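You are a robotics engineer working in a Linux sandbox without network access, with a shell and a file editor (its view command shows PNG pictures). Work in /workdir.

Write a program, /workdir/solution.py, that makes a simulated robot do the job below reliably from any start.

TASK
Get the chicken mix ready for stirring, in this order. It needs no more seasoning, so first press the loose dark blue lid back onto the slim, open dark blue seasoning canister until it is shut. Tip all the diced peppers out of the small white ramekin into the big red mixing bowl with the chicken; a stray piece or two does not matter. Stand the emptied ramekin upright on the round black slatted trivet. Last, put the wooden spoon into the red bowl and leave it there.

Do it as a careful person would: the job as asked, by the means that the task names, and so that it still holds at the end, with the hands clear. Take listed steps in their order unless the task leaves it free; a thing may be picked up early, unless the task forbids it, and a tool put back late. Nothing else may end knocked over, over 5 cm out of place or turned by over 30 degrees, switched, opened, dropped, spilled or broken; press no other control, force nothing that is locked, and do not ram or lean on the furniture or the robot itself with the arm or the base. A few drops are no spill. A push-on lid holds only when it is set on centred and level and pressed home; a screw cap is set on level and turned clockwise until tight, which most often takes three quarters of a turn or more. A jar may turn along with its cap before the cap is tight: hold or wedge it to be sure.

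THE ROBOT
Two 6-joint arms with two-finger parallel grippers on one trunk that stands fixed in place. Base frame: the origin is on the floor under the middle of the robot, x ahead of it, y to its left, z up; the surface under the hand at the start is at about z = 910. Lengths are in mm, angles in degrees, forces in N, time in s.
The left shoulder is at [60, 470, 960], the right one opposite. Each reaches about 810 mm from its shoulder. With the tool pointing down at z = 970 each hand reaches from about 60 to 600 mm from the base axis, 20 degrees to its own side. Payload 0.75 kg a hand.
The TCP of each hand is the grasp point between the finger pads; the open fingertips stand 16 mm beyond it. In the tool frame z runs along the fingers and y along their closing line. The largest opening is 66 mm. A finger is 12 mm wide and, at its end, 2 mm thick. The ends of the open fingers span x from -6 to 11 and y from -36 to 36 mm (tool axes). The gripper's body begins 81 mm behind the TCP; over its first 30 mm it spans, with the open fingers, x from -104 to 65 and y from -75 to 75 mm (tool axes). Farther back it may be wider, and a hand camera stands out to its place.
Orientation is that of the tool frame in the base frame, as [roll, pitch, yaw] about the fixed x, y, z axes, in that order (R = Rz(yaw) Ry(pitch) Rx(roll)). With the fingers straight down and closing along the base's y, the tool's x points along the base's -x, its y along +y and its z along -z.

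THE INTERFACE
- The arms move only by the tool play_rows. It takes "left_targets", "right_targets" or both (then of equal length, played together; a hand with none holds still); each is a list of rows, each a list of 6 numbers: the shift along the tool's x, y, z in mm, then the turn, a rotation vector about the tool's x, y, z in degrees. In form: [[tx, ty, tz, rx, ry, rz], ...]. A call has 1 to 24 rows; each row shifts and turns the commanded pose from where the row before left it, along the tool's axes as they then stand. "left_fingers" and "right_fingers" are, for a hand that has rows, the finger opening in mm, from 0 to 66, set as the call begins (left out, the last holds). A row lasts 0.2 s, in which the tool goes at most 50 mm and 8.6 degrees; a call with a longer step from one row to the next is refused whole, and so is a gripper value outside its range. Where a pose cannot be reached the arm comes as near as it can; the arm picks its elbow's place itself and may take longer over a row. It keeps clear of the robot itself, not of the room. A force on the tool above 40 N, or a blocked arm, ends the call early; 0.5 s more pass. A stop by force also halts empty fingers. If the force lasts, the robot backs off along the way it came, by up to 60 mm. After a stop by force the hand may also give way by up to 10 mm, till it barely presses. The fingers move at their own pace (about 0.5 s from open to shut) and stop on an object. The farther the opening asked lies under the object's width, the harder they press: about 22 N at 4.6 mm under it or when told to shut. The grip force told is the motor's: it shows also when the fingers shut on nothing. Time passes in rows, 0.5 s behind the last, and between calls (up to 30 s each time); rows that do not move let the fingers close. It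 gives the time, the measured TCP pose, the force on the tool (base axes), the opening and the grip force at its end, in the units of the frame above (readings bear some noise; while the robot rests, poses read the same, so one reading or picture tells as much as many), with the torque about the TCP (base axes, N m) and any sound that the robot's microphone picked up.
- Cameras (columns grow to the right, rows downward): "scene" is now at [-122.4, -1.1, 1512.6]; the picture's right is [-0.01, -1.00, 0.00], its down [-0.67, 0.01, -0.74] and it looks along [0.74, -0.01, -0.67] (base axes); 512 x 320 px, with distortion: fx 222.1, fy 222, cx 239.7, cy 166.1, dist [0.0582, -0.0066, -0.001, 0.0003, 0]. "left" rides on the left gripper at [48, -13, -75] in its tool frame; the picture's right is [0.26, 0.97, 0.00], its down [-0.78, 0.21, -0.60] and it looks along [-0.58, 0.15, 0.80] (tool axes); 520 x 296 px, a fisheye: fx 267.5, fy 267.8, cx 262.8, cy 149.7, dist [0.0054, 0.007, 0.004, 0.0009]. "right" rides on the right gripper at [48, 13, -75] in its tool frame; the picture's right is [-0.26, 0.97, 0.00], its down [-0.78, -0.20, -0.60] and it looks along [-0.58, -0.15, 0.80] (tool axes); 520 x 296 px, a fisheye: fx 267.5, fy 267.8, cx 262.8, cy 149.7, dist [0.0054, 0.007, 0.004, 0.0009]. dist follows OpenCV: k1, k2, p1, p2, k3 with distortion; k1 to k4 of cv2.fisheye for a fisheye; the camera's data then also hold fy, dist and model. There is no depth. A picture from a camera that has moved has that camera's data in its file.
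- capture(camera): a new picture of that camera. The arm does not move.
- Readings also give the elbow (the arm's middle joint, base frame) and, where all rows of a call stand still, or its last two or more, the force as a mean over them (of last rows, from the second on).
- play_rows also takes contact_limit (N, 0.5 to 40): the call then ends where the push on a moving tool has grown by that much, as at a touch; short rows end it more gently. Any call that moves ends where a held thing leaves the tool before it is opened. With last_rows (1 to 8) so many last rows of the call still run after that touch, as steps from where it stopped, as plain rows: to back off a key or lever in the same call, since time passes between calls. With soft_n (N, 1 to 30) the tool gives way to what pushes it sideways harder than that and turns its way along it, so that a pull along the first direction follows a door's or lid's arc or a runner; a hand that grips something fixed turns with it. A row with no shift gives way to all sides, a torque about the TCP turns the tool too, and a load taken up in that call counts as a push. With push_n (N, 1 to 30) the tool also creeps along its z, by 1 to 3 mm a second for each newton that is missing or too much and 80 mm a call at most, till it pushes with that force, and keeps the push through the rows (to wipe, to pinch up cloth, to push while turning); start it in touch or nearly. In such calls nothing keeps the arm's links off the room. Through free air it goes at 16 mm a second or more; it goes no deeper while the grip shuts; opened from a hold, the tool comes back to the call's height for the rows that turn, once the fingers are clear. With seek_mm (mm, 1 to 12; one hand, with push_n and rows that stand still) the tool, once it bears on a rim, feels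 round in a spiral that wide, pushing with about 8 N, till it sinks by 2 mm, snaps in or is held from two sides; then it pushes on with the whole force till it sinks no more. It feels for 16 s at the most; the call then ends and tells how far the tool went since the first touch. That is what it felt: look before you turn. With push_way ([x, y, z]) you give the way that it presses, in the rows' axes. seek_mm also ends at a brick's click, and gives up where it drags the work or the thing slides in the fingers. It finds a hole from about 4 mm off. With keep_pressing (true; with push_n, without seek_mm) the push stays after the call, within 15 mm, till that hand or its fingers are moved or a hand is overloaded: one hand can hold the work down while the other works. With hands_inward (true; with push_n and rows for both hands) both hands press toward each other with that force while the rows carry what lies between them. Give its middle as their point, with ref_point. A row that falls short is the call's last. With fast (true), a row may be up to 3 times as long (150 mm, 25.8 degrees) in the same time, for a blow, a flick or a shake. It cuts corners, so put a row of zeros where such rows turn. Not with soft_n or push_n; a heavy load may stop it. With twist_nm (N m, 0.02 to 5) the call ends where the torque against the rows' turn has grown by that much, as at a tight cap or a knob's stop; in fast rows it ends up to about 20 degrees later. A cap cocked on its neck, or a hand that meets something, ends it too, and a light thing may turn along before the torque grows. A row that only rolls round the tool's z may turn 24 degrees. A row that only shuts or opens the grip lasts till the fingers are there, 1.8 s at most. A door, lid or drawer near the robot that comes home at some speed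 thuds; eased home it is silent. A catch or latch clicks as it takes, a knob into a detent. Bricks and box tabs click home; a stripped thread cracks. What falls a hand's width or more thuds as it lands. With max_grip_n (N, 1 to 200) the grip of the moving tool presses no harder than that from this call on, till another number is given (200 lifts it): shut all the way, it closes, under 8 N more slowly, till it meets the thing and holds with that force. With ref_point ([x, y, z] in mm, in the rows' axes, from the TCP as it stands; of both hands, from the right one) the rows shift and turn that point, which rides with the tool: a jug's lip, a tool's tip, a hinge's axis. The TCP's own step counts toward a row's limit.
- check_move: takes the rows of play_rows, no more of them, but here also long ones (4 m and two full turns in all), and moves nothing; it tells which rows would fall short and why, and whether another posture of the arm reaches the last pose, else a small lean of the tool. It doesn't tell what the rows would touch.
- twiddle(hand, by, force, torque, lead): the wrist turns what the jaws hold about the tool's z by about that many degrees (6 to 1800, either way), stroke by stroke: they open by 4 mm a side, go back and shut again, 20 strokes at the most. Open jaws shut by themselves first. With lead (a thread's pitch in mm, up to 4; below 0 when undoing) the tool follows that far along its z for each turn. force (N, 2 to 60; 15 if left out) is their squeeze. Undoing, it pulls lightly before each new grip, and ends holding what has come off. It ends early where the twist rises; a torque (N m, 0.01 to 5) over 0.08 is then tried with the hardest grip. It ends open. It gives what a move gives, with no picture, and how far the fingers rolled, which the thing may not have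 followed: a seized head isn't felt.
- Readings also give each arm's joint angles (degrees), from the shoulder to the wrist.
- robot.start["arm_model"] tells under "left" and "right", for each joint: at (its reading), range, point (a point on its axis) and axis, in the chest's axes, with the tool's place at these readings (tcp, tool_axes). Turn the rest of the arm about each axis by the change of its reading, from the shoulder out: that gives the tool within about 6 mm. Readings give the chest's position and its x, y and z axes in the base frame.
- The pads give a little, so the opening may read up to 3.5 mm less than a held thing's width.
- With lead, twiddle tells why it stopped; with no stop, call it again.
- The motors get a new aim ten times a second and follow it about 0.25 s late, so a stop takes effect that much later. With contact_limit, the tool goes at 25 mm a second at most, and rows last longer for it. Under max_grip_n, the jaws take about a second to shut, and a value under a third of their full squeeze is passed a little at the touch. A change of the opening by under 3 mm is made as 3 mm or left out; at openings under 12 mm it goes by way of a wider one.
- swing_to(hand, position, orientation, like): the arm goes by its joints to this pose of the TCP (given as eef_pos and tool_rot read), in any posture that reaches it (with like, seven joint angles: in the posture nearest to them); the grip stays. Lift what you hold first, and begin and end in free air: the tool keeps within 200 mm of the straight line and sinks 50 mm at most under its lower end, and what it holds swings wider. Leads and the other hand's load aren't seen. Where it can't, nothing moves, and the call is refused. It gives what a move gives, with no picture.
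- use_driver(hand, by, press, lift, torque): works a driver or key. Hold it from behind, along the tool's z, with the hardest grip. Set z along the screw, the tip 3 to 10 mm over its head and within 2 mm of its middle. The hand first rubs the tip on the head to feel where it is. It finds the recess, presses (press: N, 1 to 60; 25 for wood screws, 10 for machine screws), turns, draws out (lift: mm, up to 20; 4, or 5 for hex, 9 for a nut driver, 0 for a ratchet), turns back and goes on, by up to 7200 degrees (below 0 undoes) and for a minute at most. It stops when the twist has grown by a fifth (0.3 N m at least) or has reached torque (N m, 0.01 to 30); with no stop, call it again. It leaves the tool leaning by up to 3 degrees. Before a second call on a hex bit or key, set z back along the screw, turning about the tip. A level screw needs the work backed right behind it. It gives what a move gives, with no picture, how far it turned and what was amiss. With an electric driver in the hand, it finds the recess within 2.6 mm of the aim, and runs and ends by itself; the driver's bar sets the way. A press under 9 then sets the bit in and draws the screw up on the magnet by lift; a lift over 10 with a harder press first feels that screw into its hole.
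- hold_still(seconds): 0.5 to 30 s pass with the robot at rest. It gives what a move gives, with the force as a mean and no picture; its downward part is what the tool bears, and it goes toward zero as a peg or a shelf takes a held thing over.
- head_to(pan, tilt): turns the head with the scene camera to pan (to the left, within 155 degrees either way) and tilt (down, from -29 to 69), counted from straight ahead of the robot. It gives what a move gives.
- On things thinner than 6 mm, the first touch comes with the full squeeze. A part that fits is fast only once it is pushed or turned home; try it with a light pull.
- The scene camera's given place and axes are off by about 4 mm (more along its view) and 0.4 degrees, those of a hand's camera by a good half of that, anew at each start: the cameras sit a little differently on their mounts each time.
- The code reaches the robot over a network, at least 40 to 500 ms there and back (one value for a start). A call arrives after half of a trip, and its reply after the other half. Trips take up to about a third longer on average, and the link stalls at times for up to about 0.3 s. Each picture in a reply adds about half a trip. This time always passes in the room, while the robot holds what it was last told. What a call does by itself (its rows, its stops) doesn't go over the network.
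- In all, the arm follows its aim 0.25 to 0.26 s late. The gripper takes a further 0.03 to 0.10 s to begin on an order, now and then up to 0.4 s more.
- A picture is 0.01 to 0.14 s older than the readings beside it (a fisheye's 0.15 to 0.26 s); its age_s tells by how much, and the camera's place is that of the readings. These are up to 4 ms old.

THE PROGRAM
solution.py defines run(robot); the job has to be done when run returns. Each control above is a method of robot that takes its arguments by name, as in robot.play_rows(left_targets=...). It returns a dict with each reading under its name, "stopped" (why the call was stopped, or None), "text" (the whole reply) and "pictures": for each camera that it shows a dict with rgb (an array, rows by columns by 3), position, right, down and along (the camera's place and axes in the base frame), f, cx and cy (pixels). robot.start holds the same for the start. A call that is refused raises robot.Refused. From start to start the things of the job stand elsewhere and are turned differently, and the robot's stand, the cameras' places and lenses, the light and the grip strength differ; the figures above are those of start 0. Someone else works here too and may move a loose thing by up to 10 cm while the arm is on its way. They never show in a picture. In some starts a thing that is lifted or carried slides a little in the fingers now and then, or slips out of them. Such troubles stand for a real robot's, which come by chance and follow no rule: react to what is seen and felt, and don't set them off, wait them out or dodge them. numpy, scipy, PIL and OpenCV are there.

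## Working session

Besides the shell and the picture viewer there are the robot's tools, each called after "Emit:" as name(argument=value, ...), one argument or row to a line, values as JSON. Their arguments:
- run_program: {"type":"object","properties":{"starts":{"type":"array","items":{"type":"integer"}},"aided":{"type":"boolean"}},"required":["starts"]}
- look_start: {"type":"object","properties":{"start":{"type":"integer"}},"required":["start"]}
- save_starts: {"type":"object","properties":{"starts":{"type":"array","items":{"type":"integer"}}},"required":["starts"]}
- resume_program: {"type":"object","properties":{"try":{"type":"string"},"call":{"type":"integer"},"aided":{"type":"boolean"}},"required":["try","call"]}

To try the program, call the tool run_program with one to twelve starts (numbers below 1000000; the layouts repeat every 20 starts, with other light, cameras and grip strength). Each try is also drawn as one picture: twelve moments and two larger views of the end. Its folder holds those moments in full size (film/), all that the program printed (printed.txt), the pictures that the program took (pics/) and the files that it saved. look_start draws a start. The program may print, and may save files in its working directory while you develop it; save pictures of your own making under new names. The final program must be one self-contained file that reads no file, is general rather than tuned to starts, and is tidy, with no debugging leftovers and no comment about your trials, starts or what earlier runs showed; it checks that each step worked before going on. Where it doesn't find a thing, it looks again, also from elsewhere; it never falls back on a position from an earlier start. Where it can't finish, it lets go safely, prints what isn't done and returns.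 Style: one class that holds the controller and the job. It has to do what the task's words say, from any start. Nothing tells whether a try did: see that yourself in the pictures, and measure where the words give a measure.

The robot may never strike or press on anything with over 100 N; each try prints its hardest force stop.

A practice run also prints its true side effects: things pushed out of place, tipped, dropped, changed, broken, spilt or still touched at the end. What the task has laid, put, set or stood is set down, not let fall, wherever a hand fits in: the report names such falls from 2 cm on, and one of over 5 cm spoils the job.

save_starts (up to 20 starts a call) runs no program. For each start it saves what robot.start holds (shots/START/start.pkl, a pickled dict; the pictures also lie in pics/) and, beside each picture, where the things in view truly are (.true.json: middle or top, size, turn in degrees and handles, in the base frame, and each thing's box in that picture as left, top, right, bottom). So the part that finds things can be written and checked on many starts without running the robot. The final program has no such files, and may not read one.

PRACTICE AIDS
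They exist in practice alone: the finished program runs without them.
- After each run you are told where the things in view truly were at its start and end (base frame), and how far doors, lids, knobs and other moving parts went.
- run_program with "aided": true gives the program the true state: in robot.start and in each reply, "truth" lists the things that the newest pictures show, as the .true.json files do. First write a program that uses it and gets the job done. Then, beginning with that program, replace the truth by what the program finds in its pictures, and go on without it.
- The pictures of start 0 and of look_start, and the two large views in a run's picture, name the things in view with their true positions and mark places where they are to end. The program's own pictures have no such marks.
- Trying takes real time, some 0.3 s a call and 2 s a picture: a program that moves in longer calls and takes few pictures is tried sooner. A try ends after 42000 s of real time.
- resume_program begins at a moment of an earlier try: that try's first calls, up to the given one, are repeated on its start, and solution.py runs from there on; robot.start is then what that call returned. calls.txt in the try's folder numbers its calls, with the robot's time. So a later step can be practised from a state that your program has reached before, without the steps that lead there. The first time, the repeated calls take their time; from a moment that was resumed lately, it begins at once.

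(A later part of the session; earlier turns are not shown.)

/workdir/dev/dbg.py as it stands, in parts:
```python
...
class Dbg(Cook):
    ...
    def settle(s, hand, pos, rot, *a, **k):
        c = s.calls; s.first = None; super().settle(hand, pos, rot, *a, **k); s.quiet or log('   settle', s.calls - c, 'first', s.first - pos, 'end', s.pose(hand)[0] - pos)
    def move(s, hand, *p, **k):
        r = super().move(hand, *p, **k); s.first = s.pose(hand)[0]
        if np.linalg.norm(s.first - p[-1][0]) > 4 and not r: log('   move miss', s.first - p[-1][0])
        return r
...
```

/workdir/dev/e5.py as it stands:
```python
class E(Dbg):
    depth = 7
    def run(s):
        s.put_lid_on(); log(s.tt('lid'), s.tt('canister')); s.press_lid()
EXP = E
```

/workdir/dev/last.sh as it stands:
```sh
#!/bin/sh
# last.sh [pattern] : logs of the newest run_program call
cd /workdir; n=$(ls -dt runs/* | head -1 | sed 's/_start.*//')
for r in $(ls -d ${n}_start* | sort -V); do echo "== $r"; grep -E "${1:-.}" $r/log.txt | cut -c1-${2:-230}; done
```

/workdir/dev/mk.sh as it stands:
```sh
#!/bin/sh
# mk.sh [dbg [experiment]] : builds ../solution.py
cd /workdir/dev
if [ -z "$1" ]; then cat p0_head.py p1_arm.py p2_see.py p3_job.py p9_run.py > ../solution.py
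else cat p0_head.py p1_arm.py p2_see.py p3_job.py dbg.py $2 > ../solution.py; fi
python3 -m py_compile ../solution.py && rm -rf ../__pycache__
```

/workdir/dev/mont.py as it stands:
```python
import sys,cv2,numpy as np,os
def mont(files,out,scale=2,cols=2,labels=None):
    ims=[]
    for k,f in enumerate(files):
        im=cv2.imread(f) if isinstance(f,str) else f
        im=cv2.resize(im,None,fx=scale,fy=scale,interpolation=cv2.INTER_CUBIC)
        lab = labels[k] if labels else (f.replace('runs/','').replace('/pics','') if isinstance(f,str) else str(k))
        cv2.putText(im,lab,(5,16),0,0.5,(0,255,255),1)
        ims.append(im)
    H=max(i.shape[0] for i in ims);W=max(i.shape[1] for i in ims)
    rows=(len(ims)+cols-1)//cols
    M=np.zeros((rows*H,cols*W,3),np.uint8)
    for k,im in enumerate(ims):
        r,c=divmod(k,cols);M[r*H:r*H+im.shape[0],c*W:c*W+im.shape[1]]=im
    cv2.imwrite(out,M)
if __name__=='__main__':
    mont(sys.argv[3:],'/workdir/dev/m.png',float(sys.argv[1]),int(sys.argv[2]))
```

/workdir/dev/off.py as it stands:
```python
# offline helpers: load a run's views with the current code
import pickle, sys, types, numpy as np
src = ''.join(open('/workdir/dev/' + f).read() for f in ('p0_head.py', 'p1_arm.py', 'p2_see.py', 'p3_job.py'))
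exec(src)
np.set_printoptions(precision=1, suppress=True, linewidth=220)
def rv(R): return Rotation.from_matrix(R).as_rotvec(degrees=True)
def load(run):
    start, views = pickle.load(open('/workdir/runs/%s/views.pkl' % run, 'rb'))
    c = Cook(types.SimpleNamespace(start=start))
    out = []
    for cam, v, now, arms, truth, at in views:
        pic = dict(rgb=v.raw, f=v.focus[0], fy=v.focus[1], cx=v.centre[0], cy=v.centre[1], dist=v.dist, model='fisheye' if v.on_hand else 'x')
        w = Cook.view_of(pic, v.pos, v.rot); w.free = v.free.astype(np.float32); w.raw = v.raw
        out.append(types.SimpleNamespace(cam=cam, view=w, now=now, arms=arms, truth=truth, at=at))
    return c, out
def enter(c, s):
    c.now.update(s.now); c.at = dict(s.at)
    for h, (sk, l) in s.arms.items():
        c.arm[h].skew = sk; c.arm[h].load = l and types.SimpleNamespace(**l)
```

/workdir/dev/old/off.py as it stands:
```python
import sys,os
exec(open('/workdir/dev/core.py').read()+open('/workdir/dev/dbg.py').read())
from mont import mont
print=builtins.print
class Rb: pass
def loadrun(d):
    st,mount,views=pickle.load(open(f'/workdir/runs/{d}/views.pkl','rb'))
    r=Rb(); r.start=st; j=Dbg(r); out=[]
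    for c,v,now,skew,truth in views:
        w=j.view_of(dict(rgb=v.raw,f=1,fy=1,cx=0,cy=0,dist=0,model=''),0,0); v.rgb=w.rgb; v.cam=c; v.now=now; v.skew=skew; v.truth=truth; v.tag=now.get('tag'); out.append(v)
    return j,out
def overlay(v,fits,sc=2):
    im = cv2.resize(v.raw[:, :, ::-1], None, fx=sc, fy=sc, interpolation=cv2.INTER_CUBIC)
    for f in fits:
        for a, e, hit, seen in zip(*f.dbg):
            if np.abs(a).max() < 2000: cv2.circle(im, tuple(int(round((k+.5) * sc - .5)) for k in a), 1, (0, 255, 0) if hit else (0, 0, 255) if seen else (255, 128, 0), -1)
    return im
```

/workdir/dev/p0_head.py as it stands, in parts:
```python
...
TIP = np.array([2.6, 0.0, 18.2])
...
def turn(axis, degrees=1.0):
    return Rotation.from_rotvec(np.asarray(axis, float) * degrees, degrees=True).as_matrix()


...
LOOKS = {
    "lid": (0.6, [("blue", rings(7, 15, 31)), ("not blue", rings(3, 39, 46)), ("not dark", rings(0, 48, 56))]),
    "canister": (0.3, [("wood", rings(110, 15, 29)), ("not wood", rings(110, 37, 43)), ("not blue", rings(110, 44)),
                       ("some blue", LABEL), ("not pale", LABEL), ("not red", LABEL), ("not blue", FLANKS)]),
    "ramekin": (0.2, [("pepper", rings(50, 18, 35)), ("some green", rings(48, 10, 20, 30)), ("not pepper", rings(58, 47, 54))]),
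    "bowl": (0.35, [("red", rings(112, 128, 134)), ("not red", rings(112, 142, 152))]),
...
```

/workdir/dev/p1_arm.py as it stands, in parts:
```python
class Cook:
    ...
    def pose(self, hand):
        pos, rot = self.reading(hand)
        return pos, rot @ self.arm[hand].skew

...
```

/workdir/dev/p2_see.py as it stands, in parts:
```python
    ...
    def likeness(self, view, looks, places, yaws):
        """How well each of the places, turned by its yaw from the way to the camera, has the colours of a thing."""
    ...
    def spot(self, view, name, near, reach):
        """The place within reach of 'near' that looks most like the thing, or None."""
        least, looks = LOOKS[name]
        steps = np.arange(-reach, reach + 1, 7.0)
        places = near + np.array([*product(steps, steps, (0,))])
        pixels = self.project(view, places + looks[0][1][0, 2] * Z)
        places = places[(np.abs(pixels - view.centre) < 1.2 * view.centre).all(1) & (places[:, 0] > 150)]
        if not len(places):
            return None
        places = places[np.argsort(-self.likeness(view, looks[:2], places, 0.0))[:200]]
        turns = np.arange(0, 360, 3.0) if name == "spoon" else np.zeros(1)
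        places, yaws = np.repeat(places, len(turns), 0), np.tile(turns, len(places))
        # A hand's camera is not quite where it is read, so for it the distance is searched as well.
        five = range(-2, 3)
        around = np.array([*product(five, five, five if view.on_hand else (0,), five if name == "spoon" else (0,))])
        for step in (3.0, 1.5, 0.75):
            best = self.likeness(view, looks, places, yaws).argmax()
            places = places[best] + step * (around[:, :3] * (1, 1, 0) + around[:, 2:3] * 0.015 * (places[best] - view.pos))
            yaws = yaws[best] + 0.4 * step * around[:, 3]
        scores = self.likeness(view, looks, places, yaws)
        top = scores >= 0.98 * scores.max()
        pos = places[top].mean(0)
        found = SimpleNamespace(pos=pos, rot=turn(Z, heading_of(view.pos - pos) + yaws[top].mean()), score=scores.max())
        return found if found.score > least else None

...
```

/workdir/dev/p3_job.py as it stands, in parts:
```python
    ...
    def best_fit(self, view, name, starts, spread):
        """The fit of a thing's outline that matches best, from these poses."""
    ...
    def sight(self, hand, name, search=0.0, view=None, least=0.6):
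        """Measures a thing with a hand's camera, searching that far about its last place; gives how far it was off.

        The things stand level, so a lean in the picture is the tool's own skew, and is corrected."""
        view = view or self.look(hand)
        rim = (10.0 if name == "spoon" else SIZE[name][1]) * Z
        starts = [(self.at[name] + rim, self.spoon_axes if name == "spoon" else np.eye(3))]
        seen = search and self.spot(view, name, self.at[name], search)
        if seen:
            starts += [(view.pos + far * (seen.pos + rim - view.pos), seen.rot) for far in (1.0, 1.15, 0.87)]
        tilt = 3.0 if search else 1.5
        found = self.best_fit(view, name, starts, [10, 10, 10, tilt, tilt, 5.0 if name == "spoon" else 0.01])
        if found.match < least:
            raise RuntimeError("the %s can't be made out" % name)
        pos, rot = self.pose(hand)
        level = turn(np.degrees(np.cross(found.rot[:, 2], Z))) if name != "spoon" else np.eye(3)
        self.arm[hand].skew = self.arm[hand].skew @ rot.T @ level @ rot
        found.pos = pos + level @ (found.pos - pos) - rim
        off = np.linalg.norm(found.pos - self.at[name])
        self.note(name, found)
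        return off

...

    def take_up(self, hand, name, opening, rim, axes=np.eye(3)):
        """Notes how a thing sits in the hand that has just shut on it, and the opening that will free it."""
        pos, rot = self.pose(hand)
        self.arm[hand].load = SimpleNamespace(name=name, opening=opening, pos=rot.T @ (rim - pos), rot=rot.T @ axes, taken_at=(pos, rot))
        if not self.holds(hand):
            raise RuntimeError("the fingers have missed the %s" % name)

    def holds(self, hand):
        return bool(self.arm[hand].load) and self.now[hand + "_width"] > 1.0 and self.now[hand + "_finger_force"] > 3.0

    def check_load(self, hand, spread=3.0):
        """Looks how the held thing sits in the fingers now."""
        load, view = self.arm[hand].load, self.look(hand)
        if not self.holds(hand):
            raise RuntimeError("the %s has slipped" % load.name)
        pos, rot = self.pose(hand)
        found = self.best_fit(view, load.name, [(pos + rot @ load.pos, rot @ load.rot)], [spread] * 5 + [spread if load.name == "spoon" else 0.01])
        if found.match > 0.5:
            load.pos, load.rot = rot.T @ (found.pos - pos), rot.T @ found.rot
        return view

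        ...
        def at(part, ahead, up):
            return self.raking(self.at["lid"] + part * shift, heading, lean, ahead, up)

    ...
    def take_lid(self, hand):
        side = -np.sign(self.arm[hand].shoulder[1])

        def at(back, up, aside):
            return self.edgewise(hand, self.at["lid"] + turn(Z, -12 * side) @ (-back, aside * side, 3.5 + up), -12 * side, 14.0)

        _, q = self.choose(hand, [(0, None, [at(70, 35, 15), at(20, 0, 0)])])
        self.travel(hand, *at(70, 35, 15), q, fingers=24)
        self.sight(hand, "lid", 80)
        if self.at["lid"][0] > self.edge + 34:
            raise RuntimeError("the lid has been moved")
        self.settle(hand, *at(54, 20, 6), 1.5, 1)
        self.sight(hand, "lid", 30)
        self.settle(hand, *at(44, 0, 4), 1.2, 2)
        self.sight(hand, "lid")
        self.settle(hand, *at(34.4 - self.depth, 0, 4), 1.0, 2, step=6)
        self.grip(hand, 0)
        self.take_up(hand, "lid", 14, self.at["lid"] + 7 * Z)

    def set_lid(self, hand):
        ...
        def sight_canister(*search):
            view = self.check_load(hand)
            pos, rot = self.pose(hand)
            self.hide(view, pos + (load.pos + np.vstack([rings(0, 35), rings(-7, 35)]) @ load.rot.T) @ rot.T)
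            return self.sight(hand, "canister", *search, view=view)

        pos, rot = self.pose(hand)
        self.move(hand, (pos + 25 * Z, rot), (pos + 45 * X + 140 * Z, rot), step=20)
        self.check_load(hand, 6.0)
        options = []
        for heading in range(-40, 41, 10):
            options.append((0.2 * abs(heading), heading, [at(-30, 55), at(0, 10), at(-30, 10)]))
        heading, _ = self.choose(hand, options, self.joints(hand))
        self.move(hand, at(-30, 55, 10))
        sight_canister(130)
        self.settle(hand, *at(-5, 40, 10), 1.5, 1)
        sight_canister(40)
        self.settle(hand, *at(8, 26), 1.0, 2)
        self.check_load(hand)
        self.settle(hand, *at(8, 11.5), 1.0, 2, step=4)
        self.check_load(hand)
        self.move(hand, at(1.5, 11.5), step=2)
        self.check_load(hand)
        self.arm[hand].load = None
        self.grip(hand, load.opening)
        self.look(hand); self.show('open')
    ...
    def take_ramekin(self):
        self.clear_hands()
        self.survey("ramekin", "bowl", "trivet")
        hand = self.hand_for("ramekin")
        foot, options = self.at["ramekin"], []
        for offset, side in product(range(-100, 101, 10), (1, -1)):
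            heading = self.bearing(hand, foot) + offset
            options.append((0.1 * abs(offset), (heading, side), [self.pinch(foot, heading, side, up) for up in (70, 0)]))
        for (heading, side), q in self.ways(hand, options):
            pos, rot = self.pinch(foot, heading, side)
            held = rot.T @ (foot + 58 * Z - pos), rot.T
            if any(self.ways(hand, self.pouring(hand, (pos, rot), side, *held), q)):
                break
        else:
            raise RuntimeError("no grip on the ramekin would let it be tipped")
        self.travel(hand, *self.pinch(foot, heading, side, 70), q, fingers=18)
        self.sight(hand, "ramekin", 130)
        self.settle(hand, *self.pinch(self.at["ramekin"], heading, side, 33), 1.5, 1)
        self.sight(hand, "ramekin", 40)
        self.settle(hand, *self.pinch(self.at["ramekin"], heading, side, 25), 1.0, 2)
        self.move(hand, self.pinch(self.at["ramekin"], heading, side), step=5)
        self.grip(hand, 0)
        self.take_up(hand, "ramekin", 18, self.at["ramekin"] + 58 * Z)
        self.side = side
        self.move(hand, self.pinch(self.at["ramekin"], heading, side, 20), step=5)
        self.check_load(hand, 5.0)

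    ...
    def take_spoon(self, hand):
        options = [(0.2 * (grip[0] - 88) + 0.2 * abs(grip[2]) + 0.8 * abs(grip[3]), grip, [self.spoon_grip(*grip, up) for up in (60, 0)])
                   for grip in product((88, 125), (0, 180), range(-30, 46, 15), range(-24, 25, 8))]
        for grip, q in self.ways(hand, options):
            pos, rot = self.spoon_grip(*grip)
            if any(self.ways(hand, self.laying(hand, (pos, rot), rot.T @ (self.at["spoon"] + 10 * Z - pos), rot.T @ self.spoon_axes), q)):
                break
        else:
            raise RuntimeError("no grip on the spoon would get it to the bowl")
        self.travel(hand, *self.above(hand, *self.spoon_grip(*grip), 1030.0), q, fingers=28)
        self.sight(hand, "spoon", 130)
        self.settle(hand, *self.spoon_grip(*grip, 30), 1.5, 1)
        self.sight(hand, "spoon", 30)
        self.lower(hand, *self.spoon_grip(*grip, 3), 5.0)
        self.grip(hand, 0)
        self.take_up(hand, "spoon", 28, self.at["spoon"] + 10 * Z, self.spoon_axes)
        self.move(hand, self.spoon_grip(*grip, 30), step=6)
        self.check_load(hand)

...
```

View /workdir/dev/m.png

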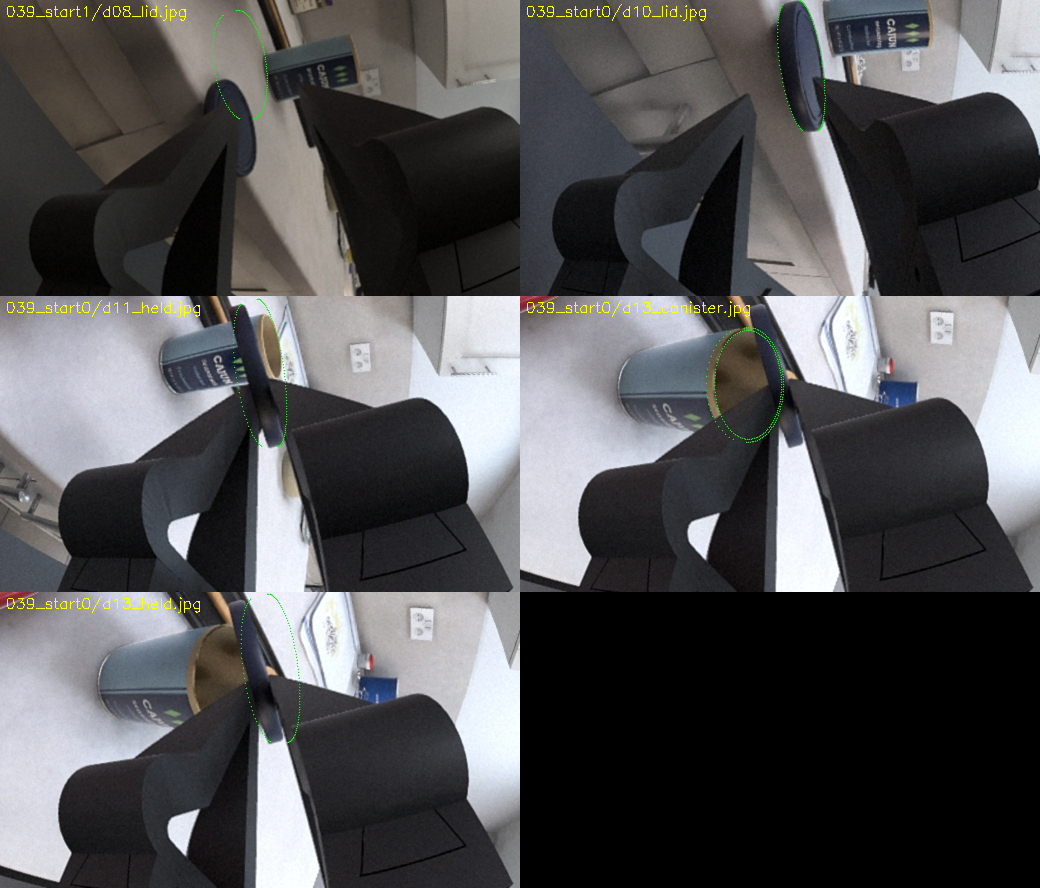

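```bash
cd /workdir/dev; python3 - <<'E'
s=open('p3_job.py').read()
a=s.index("    def take_up(self"); b=s.index("    def holds(self")
s=s[:a]+'''    def take_up(self, hand, name, opening, play, rim, axes=np.eye(3)):
        """Notes how a thing sits in the hand that has just shut on it, how it may swing there, and the opening that frees it."""
        pos, rot = self.pose(hand)
        self.arm[hand].load = SimpleNamespace(name=name, opening=opening, play=play, taken_at=(pos, rot), pos=rot.T @ (rim - pos), rot=rot.T @ axes)
        if not self.holds(hand):
            raise RuntimeError("the fingers have missed the %s" % name)

'''+s[b:]
s=s.replace('''        found = self.best_fit(view, load.name, [(pos + rot @ load.pos, rot @ load.rot)], [spread] * 5''','''        swings = [rot @ turn(load.play, times) for times in (0, 1, -1, 2, -2)]
        starts = [(pos + rot @ TIP + swing @ (load.pos - TIP), swing @ load.rot) for swing in swings]
        found = self.best_fit(view, load.name, starts, [spread] * 5''')
s=s.replace('''self.take_up(hand, "ramekin", 18, ''','''self.take_up(hand, "ramekin", 18, 10 * Y, ''').replace('''self.take_up(hand, "spoon", 28, ''','''self.take_up(hand, "spoon", 28, 5 * Y, ''')
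s=s.replace('''        self.take_up(hand, "lid", 14, self.at["lid"] + 7 * Z)
''','''        pos, rot = self.pose(hand)
        tilt, tips = turn(rot[:, 0], 16.0 * side), pos + rot @ TIP
        centre = tilt @ ((self.at["lid"] - tips) * (1, 1, 0) + self.now[hand + "_width"] / 2 * Z)
        self.take_up(hand, "lid", 14, 4 * X, tips + centre, tilt)
''')
s=s.replace("[at(70, 35, 15), at(20, 0, 0)]","[at(75, 35, 0), at(20, 0, 0)]").replace("*at(70, 35, 15), q, fingers=24)","*at(75, 35, 0), q, fingers=66)")
s=s.replace("self.settle(hand, *at(54, 20, 6), 1.5, 1)","self.settle(hand, *at(56, 18, 8), 1.5, 1, fingers=36)").replace("*at(44, 0, 4), 1.2, 2)","*at(44, 0, 7), 1.2, 2, fingers=24)").replace("*at(34.4 - self.depth, 0, 4)","*at(34.0 - self.depth, 0, 7)")
s=s.replace("self.check_load(hand, 6.0)\n        options","self.check_load(hand)\n        options")
open('p3_job.py','w').write(s)
E
./mk.sh dbg e5.py
```

```text
(no output)
```

Emit:
run_program(
  starts=[0,1],
  aided=true,
)

```text
start 0: the program ran to its end; ended at 98 s after 73 calls; force stops 0; side effects: none; picture: runs/040_start0/film.png
truly, at the start (base frame, mm): seasoning canister middle [400.0, -280.0, 965.0], turned -90.0 degrees; ramekin middle [360.0, 190.0, 939.0], turned -90.0 degrees; mixing bowl middle [400.0, -50.0, 966.0], turned -90.0 degrees; trivet middle [340.0, 360.0, 919.0], turned -90.0 degrees; wooden spoon middle [537.0, -345.0, 922.0], turned -89.0 degrees; canister lid middle [340.0, -380.0, 914.0], turned -90.0 degrees; spoon rest middle [537.0, -335.0, 917.0], turned -89.0 degrees; top worktop unit drawer middle [458.0, 370.0, 780.0], slid to 0.0 (shut 0.0, open 475.0)
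truly, at the end (base frame, mm): seasoning canister middle [401.0, -280.0, 965.0], turned -91.0 degrees; ramekin middle [360.0, 190.0, 939.0], turned -90.0 degrees; mixing bowl middle [400.0, -50.0, 966.0], turned -90.0 degrees; trivet middle [340.0, 360.0, 919.0], turned -90.0 degrees; wooden spoon middle [537.0, -345.0, 922.0], turned -89.0 degrees; canister lid middle [428.0, -346.0, 914.0], turned -111.0 degrees; spoon rest middle [537.0, -335.0, 917.0], turned -89.0 degrees; top worktop unit drawer middle [458.0, 370.0, 780.0], slid to 0.0 (shut 0.0, open 475.0)
truly, parts that move: top worktop unit drawer slides from 0 (shut) to 475 (open) mm: 0 at the start, 0 to 0 on the way, 0 at the end; right pan cupboard door turns from 0 (shut) to 108 (open) degrees: 0 at the start, 0 to 0 on the way, 0 at the end; left pan cupboard door turns from 0 (shut) to 108 (open) degrees: 0 at the start, 0 to 0 on the way, 0 at the end

start 1: the program ran to its end; ended at 51 s after 29 calls; force stops 0; side effects: none; picture: runs/040_start1/film.png
truly, at the start (base frame, mm): seasoning canister middle [400.0, -280.0, 965.0], turned -90.0 degrees; ramekin middle [360.0, 190.0, 939.0], turned -90.0 degrees; mixing bowl middle [400.0, -50.0, 966.0], turned -90.0 degrees; trivet middle [340.0, 360.0, 919.0], turned -90.0 degrees; wooden spoon middle [537.0, -345.0, 922.0], turned -89.0 degrees; canister lid middle [340.0, -380.0, 914.0], turned -90.0 degrees; spoon rest middle [537.0, -335.0, 917.0], turned -89.0 degrees; top worktop unit drawer middle [458.0, 370.0, 780.0], slid to 0.0 (shut 0.0, open 475.0); chip bowl middle [580.0, -750.0, 953.0], turned -90.0 degrees
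truly, at the end (base frame, mm): seasoning canister middle [400.0, -280.0, 965.0], turned -90.0 degrees; ramekin middle [360.0, 190.0, 939.0], turned -90.0 degrees; mixing bowl middle [400.0, -50.0, 966.0], turned -90.0 degrees; trivet middle [340.0, 360.0, 919.0], turned -90.0 degrees; wooden spoon middle [537.0, -345.0, 922.0], turned -89.0 degrees; canister lid middle [233.0, -230.0, 914.0], turned -83.0 degrees; spoon rest middle [537.0, -335.0, 917.0], turned -89.0 degrees; top worktop unit drawer middle [458.0, 370.0, 780.0], slid to 0.0 (shut 0.0, open 475.0)
truly, parts that move: top worktop unit drawer slides from 0 (shut) to 475 (open) mm: 0 at the start, 0 to 0 on the way, 0 at the end; right pan cupboard door turns from 0 (shut) to 108 (open) degrees: 0 at the start, 0 to 0 on the way, 0 at the end; left pan cupboard door turns from 0 (shut) to 108 (open) degrees: 0 at the start, 0 to 0 on the way, 0 at the end
```

```bash
cd /workdir; dev/last.sh . 200 | grep -v "^survey\|choose\|travel\|^   [ a-ln-z]\|^  File\|inside\|v[25] lid" | sed 's/yaw [-0-9.]*//g'
```

```text
== runs/040_start0
 sight v8 lid [ 233.  -236.6  904.2] err [-2.  -8.6 -6.3] skew [-1.6 -0.9 -0.2] score 0.00 match 1.00/2
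 sight v9 lid [ 232.2 -235.6  904.1] err [-2.8 -7.6 -6.4] skew [-1.6 -0.9 -0.1] score 0.62 match 1.00/1
   move miss [-3.6  1.9  1.1]
 sight v10 lid [ 231.9 -235.8  904.3] err [-3.1 -7.8 -6.2] skew [-1.5 -0.9 -0.2] score 0.00 match 1.00/1
 grip 0      c39 t=58 pos [ 190.1 -222.4  912.9] lead [1.1 0.6 6.3] F [-2.7  7.3 -1.8] w 7.7 g 21.9 q [ 102   17  134  -63   87 -116]
 load v11 lid [-2.8  2.7 44.3] tilt [15.1 -2.9] at [ 276.7 -235.4 1043.8] w 6.2 g 22.0 match 0.64/10 | true lid [279.0, -231.0, 1048.0] tilt 15  canister [400.0, -280.0, 965.0] tilt 0 
 load v12 lid [-2.9  2.6 45.1] tilt [14.  -0.1] at [ 370.3 -275.2 1074. ] w 6.2 g 22.1 match 0.83/10 | true lid [371.0, -272.0, 1077.0] tilt 14  canister [400.0, -280.0, 965.0] tilt 0 
 sight v12 canister [ 397.1 -283.5  904.9] err [-2.9 -3.5 -5.1] skew [-1.8 -1.1 -1.2] score 0.85 match 0.98/1
 load v13 lid [-2.8  2.6 44.7] tilt [14.3  0.2] at [ 392.  -274.5 1052.5] w 6.2 g 22.0 match 0.98/1 | true lid [393.0, -271.0, 1055.0] tilt 15  canister [400.0, -280.0, 965.0] tilt 0 
 sight v13 canister [ 407.  -284.5  895. ] err [  7.   -4.5 -15. ] skew [ 0.6 -0.8  0.2] score 0.79 match 0.76/8
 load v14 lid [-2.8  2.6 44.1] tilt [14.1 -0. ] at [ 414.6 -284.  1030.7] w 6.2 g 22.0 match 0.91/1 | true lid [417.0, -279.0, 1035.0] tilt 12  canister [400.0, -280.0, 965.0] tilt 0 
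 load v15 lid [-2.8  2.4 44.3] tilt [14.  -0.2] at [ 414.1 -284.9 1019.4] w 6.2 g 22.0 match 0.72/10 | true lid [415.0, -279.0, 1024.0] tilt 12  canister [400.0, -279.0, 966.0] tilt 2 
 load v16 lid [-2.8  2.9 44.4] tilt [13.  -0.5] at [ 408.9 -283.8 1020.2] w 6.2 g 21.9 match 0.72/10 | true lid [411.0, -278.0, 1024.0] tilt 11  canister [398.0, -279.0, 967.0] tilt 3 
 grip 14     c56 t=79 pos [ 365.3 -281.2 1029.5] lead [-1.3 -0.9 -3.7] F [ 0.  -2.4  0.1] w 13.1 g 0.1 q [  60  -13  144 -103   60 -137]
   move miss [2.  0.9 6.3]
-2 lid [408.0, -278.0, 1025.0] tilt 9  canister [397.0, -279.0, 967.0] tilt 4 
   move miss [2.8 0.7 5.5]
-5 lid [406.0, -278.0, 1025.0] tilt 8  canister [396.0, -279.0, 967.0] tilt 5 
   move miss [ 1.5 -0.2  5.8]
-8 lid [401.0, -279.0, 1027.0] tilt 5  canister [394.0, -279.0, 968.0] tilt 7 
   move miss [1.4 1.2 5.1]
-11 lid [398.0, -278.0, 1028.0] tilt 3  canister [392.0, -279.0, 969.0] tilt 9 
   move miss [0.7 0.1 4.7]
-14 lid [394.0, -279.0, 1029.0] tilt 1  canister [390.0, -279.0, 970.0] tilt 11 
 sight v23 lid [ 403.9 -288.2 1000.8] err [-22.1  55.8  84.3] skew [ 0.  -1.  -0.8] score 0.00 match 0.66/2
lid [426.0, -344.0, 920.0] tilt 10  canister [401.0, -280.0, 965.0] tilt 0 
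   move miss [ 1.2 -3.7 -3.2]
 sight v24 lid [ 403.9 -288.2 1000.8] err [-24.1  57.8  90.3] skew [ 0.  -1.  -0.8] score 0.72 match 0.19/8
Traceback (most recent call last):
RuntimeError: the lid can't be made out
END t=97 calls 73 lid [428.0, -346.0, 914.0] tilt 0  canister [401.0, -280.0, 965.0] tilt 0  ramekin [360.0, 190.0, 939.0] tilt 0  bowl [400.0, -50.0, 966.0] tilt 0 
== runs/040_start1
   move miss [ 3.4 -4.2  1.8]
 sight v8 lid [ 237.1 -228.8  910. ] err [ 4.1  1.2 -0.5] skew [ 2.6 -3.4 -1.1] score 0.00 match 0.21/2
Traceback (most recent call last):
RuntimeError: the lid can't be made out
END t=50 calls 29 lid [233.0, -230.0, 914.0] tilt 0  canister [400.0, -280.0, 965.0] tilt 0  ramekin [360.0, 190.0, 939.0] tilt 0  bowl [400.0, -50.0, 966.0] tilt 0 
```

```bash
cd /workdir/dev; cat > t_lid2.py <<'E'
exec(open('off.py').read())
LOOKS['lid']=(0.0,LOOKS['lid'][1])
for run,i in (('040_start1',8),('040_start0',8),('039_start1',8),('036_start1',5)):
    c,V=load(run); s=V[i]; enter(c,s); f=c.spot(s.view,'lid',c.at['lid'],80)
    print(run,f.pos,f.score,[round(float(c.likeness(s.view,[l],f.pos[None],0.)[0]),2) for l in LOOKS['lid'][1]]); c.sight('right','lid',80,s.view,0); print(c.at['lid'],s.truth['canister lid']['centre'])
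E
python3 t_lid2.py; cd ..; python3 dev/mont.py 0.5 2 runs/040_start1/d08*.jpg runs/040_start0/d1[23]_can*.jpg runs/040_start0/d15*.jpg
```

```text
040_start1 [ 213.1 -253.1  901.9] 0.59258753 [0.78, 0.98, 0.77]
[ 229.  -259.9  900.5] [233.0, -230.0, 914.0]
040_start0 [ 230.5 -237.2  898.3] 0.5872588 [0.82, 0.98, 0.73]
[ 233.  -236.6  904.2] [235.0, -228.0, 914.0]
039_start1 [ 191.6 -241.7  912.6] 0.527738 [0.56, 1.0, 0.95]
[ 223.5 -255.2  901.9] [232.0, -228.0, 914.0]
036_start1 [ 270.  -297.2  922.7] 0.37236014 [0.47, 0.86, 0.92]
[ 310.5 -311.8  924.1] [227.0, -261.0, 914.0]
```

View /workdir/dev/m.png

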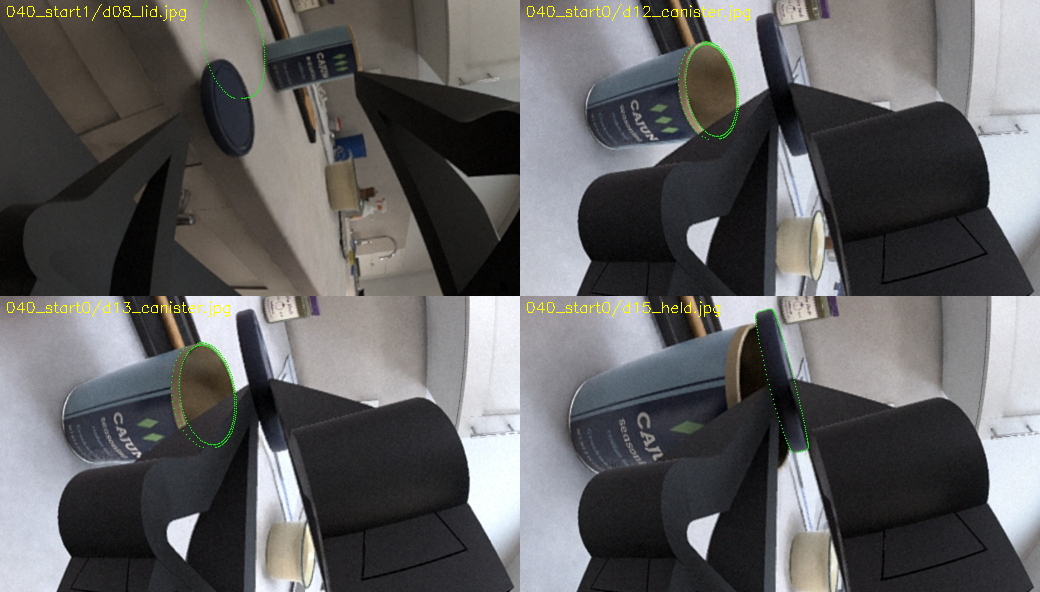

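```bash
cd /workdir/dev; python3 - <<'E'
s=open('p2_see.py').read()
s=s.replace("return found if found.score > least else None","return found if found.score > least * (0.6 if view.on_hand else 1.0) else None")
open('p2_see.py','w').write(s)
s=open('p3_job.py').read()
s=s.replace('''        tilt = 3.0 if search else 1.5
        found = self.best_fit(view, name, starts, [10, 10, 10, tilt, tilt,''','''        shift, tilt = (10.0, 3.0) if search else (2.5, 1.0)
        found = self.best_fit(view, name, starts, [shift, shift, shift, tilt, tilt,''')
s=s.replace('''        self.move(hand, at(-30, 55, 10))
        sight_canister(130)
        self.settle(hand, *at(-5, 40, 10), 1.5, 1)
        sight_canister(40)
''','''        self.move(hand, at(-30, 55, 0))
        if sight_canister(130) > 12:
            self.move(hand, at(-30, 55, 0))
            sight_canister(40)
        self.settle(hand, *at(-5, 40, -6), 1.5, 1)
        sight_canister()
''')
open('p3_job.py','w').write(s)
E
./mk.sh dbg e5.py; cat > f.sh <<'E'
#!/bin/sh
/workdir/dev/last.sh . ${2:-200} | grep -v "^survey\|choose\|travel\|^   [ a-ln-z]\|^  File\|^Traceback\|${1:-XXX}" | sed 's/yaw [-0-9.]*//g; s/\.0\([], ]\)/\1/g; s/  */ /g'
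E
chmod +x f.sh
```

```text
(no output)
```

Emit:
run_program(
  starts=[0,1],
  aided=true,
)

```text
start 0: the program ran to its end; ended at 112 s after 83 calls; force stops 0; side effects: none; picture: runs/041_start0/film.png
truly, at the start (base frame, mm): seasoning canister middle [400.0, -280.0, 965.0], turned -90.0 degrees; ramekin middle [360.0, 190.0, 939.0], turned -90.0 degrees; mixing bowl middle [400.0, -50.0, 966.0], turned -90.0 degrees; trivet middle [340.0, 360.0, 919.0], turned -90.0 degrees; wooden spoon middle [537.0, -345.0, 922.0], turned -89.0 degrees; canister lid middle [340.0, -380.0, 914.0], turned -90.0 degrees; spoon rest middle [537.0, -335.0, 917.0], turned -89.0 degrees; top worktop unit drawer middle [458.0, 370.0, 780.0], slid to 0.0 (shut 0.0, open 475.0)
truly, at the end (base frame, mm): seasoning canister middle [400.0, -281.0, 965.0], turned -91.0 degrees; ramekin middle [360.0, 190.0, 939.0], turned -90.0 degrees; mixing bowl middle [400.0, -50.0, 966.0], turned -90.0 degrees; trivet middle [340.0, 360.0, 919.0], turned -90.0 degrees; wooden spoon middle [537.0, -345.0, 922.0], turned -89.0 degrees; canister lid middle [400.0, -281.0, 1018.0], turned -60.0 degrees; spoon rest middle [537.0, -335.0, 917.0], turned -89.0 degrees; top worktop unit drawer middle [458.0, 370.0, 780.0], slid to 0.0 (shut 0.0, open 475.0)
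truly, parts that move: top worktop unit drawer slides from 0 (shut) to 475 (open) mm: 0 at the start, 0 to 0 on the way, 0 at the end; right pan cupboard door turns from 0 (shut) to 108 (open) degrees: 0 at the start, 0 to 0 on the way, 0 at the end; left pan cupboard door turns from 0 (shut) to 108 (open) degrees: 0 at the start, 0 to 0 on the way, 0 at the end

start 1: the program ran to its end; ended at 106 s after 74 calls; force stops 0; side effects: seasoning can/cap is still touched; picture: runs/041_start1/film.png
truly, at the start (base frame, mm): seasoning canister middle [400.0, -280.0, 965.0], turned -90.0 degrees; ramekin middle [360.0, 190.0, 939.0], turned -90.0 degrees; mixing bowl middle [400.0, -50.0, 966.0], turned -90.0 degrees; trivet middle [340.0, 360.0, 919.0], turned -90.0 degrees; wooden spoon middle [537.0, -345.0, 922.0], turned -89.0 degrees; canister lid middle [340.0, -380.0, 914.0], turned -90.0 degrees; spoon rest middle [537.0, -335.0, 917.0], turned -89.0 degrees; top worktop unit drawer middle [458.0, 370.0, 780.0], slid to 0.0 (shut 0.0, open 475.0); chip bowl middle [580.0, -750.0, 953.0], turned -90.0 degrees
truly, at the end (base frame, mm): seasoning canister middle [400.0, -280.0, 965.0], turned -90.0 degrees; ramekin middle [360.0, 190.0, 939.0], turned -90.0 degrees; mixing bowl middle [400.0, -50.0, 966.0], turned -90.0 degrees; trivet middle [340.0, 360.0, 919.0], turned -90.0 degrees; wooden spoon middle [537.0, -345.0, 922.0], turned -89.0 degrees; canister lid middle [408.0, -280.0, 1023.0], turned -65.0 degrees; spoon rest middle [537.0, -335.0, 917.0], turned -89.0 degrees; top worktop unit drawer middle [458.0, 370.0, 780.0], slid to 0.0 (shut 0.0, open 475.0)
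truly, parts that move: top worktop unit drawer slides from 0 (shut) to 475 (open) mm: 0 at the start, 0 to 0 on the way, 0 at the end; right pan cupboard door turns from 0 (shut) to 108 (open) degrees: 0 at the start, 0 to 0 on the way, 0 at the end; left pan cupboard door turns from 0 (shut) to 108 (open) degrees: 0 at the start, 0 to 0 on the way, 0 at the end
```

```bash
cd /workdir; dev/f.sh "inside\|v[2589] lid"
```

```text
== runs/041_start0
 sight v10 lid [ 231.5 -235.5 904.3] err [-3.5 -7.5 -6.2] skew [-1.6 -1. -0.2] score 0.00 match 0.97/1
 grip 0 c39 t=57 pos [ 189.5 -221.5 913. ] lead [-0.7 -0.5 0.3] F [ 1.4 -1.7 6. ] w 7.5 g 21.9 q [ 102 17 134 -63 87 -116]
 load v11 lid [-4.1 3. 46.1] tilt [13.9 -2.5] at [ 277.7 -236.1 1043.3] w 6.2 g 21.9 match 0.94/1 | true lid [279, -232, 1048] tilt 14 canister [400, -280, 965] tilt 0 
 load v12 lid [-4. 3.1 45.8] tilt [13.9 -0.2] at [ 368.6 -284.2 1074.2] w 6.2 g 21.8 match 0.91/1 | true lid [370, -281, 1077] tilt 14 canister [400, -280, 965] tilt 0 
 sight v12 canister [ 396.5 -283.5 904.6] err [-3.5 -3.5 -5.4] skew [-1.7 -1.2 -1.1] score 0.79 match 0.99/1
 load v13 lid [-4. 3. 45.9] tilt [14.1 -0.2] at [ 392.4 -289.5 1053.2] w 6.2 g 21.9 match 0.98/1 | true lid [393, -286, 1055] tilt 15 canister [400, -280, 965] tilt 0 
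 sight v13 canister [ 395.9 -283.7 906.4] err [-4.1 -3.7 -3.6] skew [-1.8 -1.3 -1.5] score 0.00 match 0.86/2
 load v14 lid [-4. 2.9 45.5] tilt [14.1 -0.1] at [ 404. -283.1 1042.7] w 6.2 g 21.3 match 1.00/1 | true lid [405, -279, 1045] tilt 15 canister [400, -280, 965] tilt 0 
 load v15 lid [-4. 2.8 45.7] tilt [14.3 0.5] at [ 403.4 -283.7 1027.1] w 6.2 g 21.6 match 0.79/10 | true lid [405, -279, 1029] tilt 15 canister [400, -280, 965] tilt 0 
 load v16 lid [-4. 2.8 45.6] tilt [14. -0.1] at [ 398.3 -283.3 1028.5] w 6.2 g 22.2 match 0.79/10 | true lid [399, -279, 1031] tilt 14 canister [399, -280, 966] tilt 1 
 grip 14 c57 t=77 pos [ 352.1 -280.1 1035.8] lead [-1.2 -1.3 7.3] F [ 8. 7.9 -2. ] w 14.2 g 0 q [ 62 -17 144 -95 58 -144]
-2 lid [404, -281, 1022] tilt 8 canister [400, -280, 965] tilt 0 
-5 lid [404, -281, 1022] tilt 8 canister [400, -280, 965] tilt 0 
-8 lid [404, -281, 1022] tilt 8 canister [400, -280, 965] tilt 0 
-11 lid [404, -281, 1022] tilt 8 canister [400, -280, 965] tilt 0 
-14 lid [404, -281, 1022] tilt 8 canister [400, -280, 965] tilt 0 
 sight v23 lid [ 394.9 -285.8 1013.7] err [-9.1 -4.8 -4.8] skew [-3.1 -1.4 -1.7] score 0.00 match 0.56/2
lid [404, -281, 1022] tilt 8 canister [400, -280, 965] tilt 0 
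 sight v24 lid [ 395.8 -278.2 1031.1] err [-8.2 2.8 12.6] skew [-2.9 1.5 -1.8] score 0.56 match 0.39/8
 press 10 c79 t=103 pos [ 388.8 -280.2 1045.5] lead [-0.9 0.5 -2.1] F [2.9 0.3 8. ] w 0 g 17 q [ 32 -5 100 -3 71 6]
 press 18 c80 t=105 pos [ 386.9 -280.6 1043.7] lead [-3.6 0.2 -9.5] F [ 2.2 2.6 14.8] w 0 g 17.3 q [ 31 -5 100 -3 72 6]
 press 24 c81 t=107 pos [ 383.9 -280. 1040.6] lead [ -4.1 -0.9 -13.2] F [ 2.8 1.7 18.1] w 0 g 17.4 q [ 32 -5 100 -2 72 6]
 TEXT 82 ['heard: snap']
 press 28 c82 t=109 pos [ 383. -280.1 1040.1] lead [ -5.6 -1.2 -17.1] F [ 7.2 3.8 27.5] w 0 g 17.2 q [ 32 -5 100 -2 72 6]
END t=112 calls 83 lid [400, -281, 1018] tilt 0 canister [400, -281, 965] tilt 0 ramekin [360, 190, 939] tilt 0 bowl [400, -50, 966] tilt 0 
== runs/041_start1
 move miss [ 2.7 -3.8 2.1]
 sight v10 lid [ 229.1 -258.3 901.4] err [ -1.9 -28.3 -9.1] skew [-2.5 -2.5 2.5] score 0.00 match 0.90/2
 grip 0 c37 t=61 pos [ 187.5 -244.8 910.7] lead [-1.6 0.1 -0. ] F [ 2.7 -5.1 7.9] w 7.2 g 29 q [ 104 14 140 -62 85 -116]
 load v11 lid [-2.3 2.2 44.9] tilt [15.3 -3.5] at [ 276.7 -256.7 1042.9] w 6.1 g 29 match 0.70/10 | true lid [278, -237, 1055] tilt 14 canister [400, -280, 965] tilt 0 
 load v12 lid [-2.4 2.1 44.9] tilt [14.3 -0.4] at [ 377.9 -279.6 1074.2] w 6.1 g 28.9 match 0.93/1 | true lid [378, -262, 1085] tilt 13 canister [400, -280, 965] tilt 0 
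 sight v12 canister [ 395.8 -299.9 899.9] err [ -4.2 -19.9 -10.1] skew [-4.4 -3.3 -0.6] score 0.83 match 0.92/3
 load v13 lid [-2.3 2.1 44.8] tilt [13.8 -0.3] at [ 365.8 -299.3 1066.3] w 6.1 g 29.5 match 0.83/10 | true lid [365, -282, 1074] tilt 14 canister [400, -280, 965] tilt 0 
 sight v13 canister [ 399.1 -300.4 900.3] err [ -0.9 -20.4 -9.7] skew [-4.2 -3.2 -0.4] score 0.78 match 0.96/1
 load v14 lid [-2.3 2. 44.9] tilt [14.4 0.3] at [ 394.5 -307.2 1048.2] w 6.1 g 28.4 match 1.00/1 | true lid [394, -288, 1055] tilt 15 canister [400, -280, 965] tilt 0 
 sight v14 canister [ 398.8 -299.6 900.7] err [ -1.2 -19.6 -9.3] skew [-3.7 -3.4 -0.9] score 0.00 match 0.86/2
 load v15 lid [-2.3 1.8 44.8] tilt [14.6 -0.4] at [ 406.6 -300.8 1034.9] w 6.1 g 28.8 match 1.00/1 | true lid [405, -280, 1042] tilt 15 canister [400, -280, 965] tilt 0 
 load v16 lid [-2.3 1.8 45. ] tilt [14.3 0.1] at [ 407.4 -300.2 1021.6] w 6.1 g 28.9 match 0.82/10 | true lid [406, -278, 1029] tilt 15 canister [400, -280, 965] tilt 0 
 load v17 lid [-2.3 1.7 45.1] tilt [14.2 -0.5] at [ 400.3 -298.9 1023.2] w 6.1 g 28.8 match 0.80/10 | true lid [398, -277, 1030] tilt 15 canister [398, -279, 966] tilt 2 
 grip 14 c57 t=86 pos [ 355.1 -296.8 1029.5] lead [-0.6 -1.9 6.9] F [ 7.7 8. -2.4] w 14.1 g 0.1 q [ 58 -20 147 -100 53 -143]
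-2 lid [408, -280, 1022] tilt 9 canister [400, -280, 965] tilt 0 
-5 lid [408, -280, 1022] tilt 9 canister [400, -280, 965] tilt 0 
-8 lid [408, -280, 1022] tilt 9 canister [400, -280, 965] tilt 0 
-11 lid [408, -280, 1022] tilt 9 canister [400, -280, 965] tilt 0 
-14 lid [408, -280, 1022] tilt 9 canister [400, -280, 965] tilt 0 
 sight v24 lid [ 398.2 -304.8 1006.3] err [ -9.8 -24.8 -12.2] skew [-4.8 -3.4 -1.2] score 0.00 match 0.46/2
lid [408, -280, 1022] tilt 9 canister [400, -280, 965] tilt 0 
 sight v25 lid [ 398.2 -304.8 1006.3] err [ -9.8 -24.8 -13.2] skew [-4.8 -3.4 -1.2] score 0.44 match 0.15/8
RuntimeError: the lid can't be made out
END t=105 calls 74 lid [408, -280, 1023] tilt 2 canister [400, -280, 965] tilt 0 ramekin [360, 190, 939] tilt 0 bowl [400, -50, 966] tilt 0 
```

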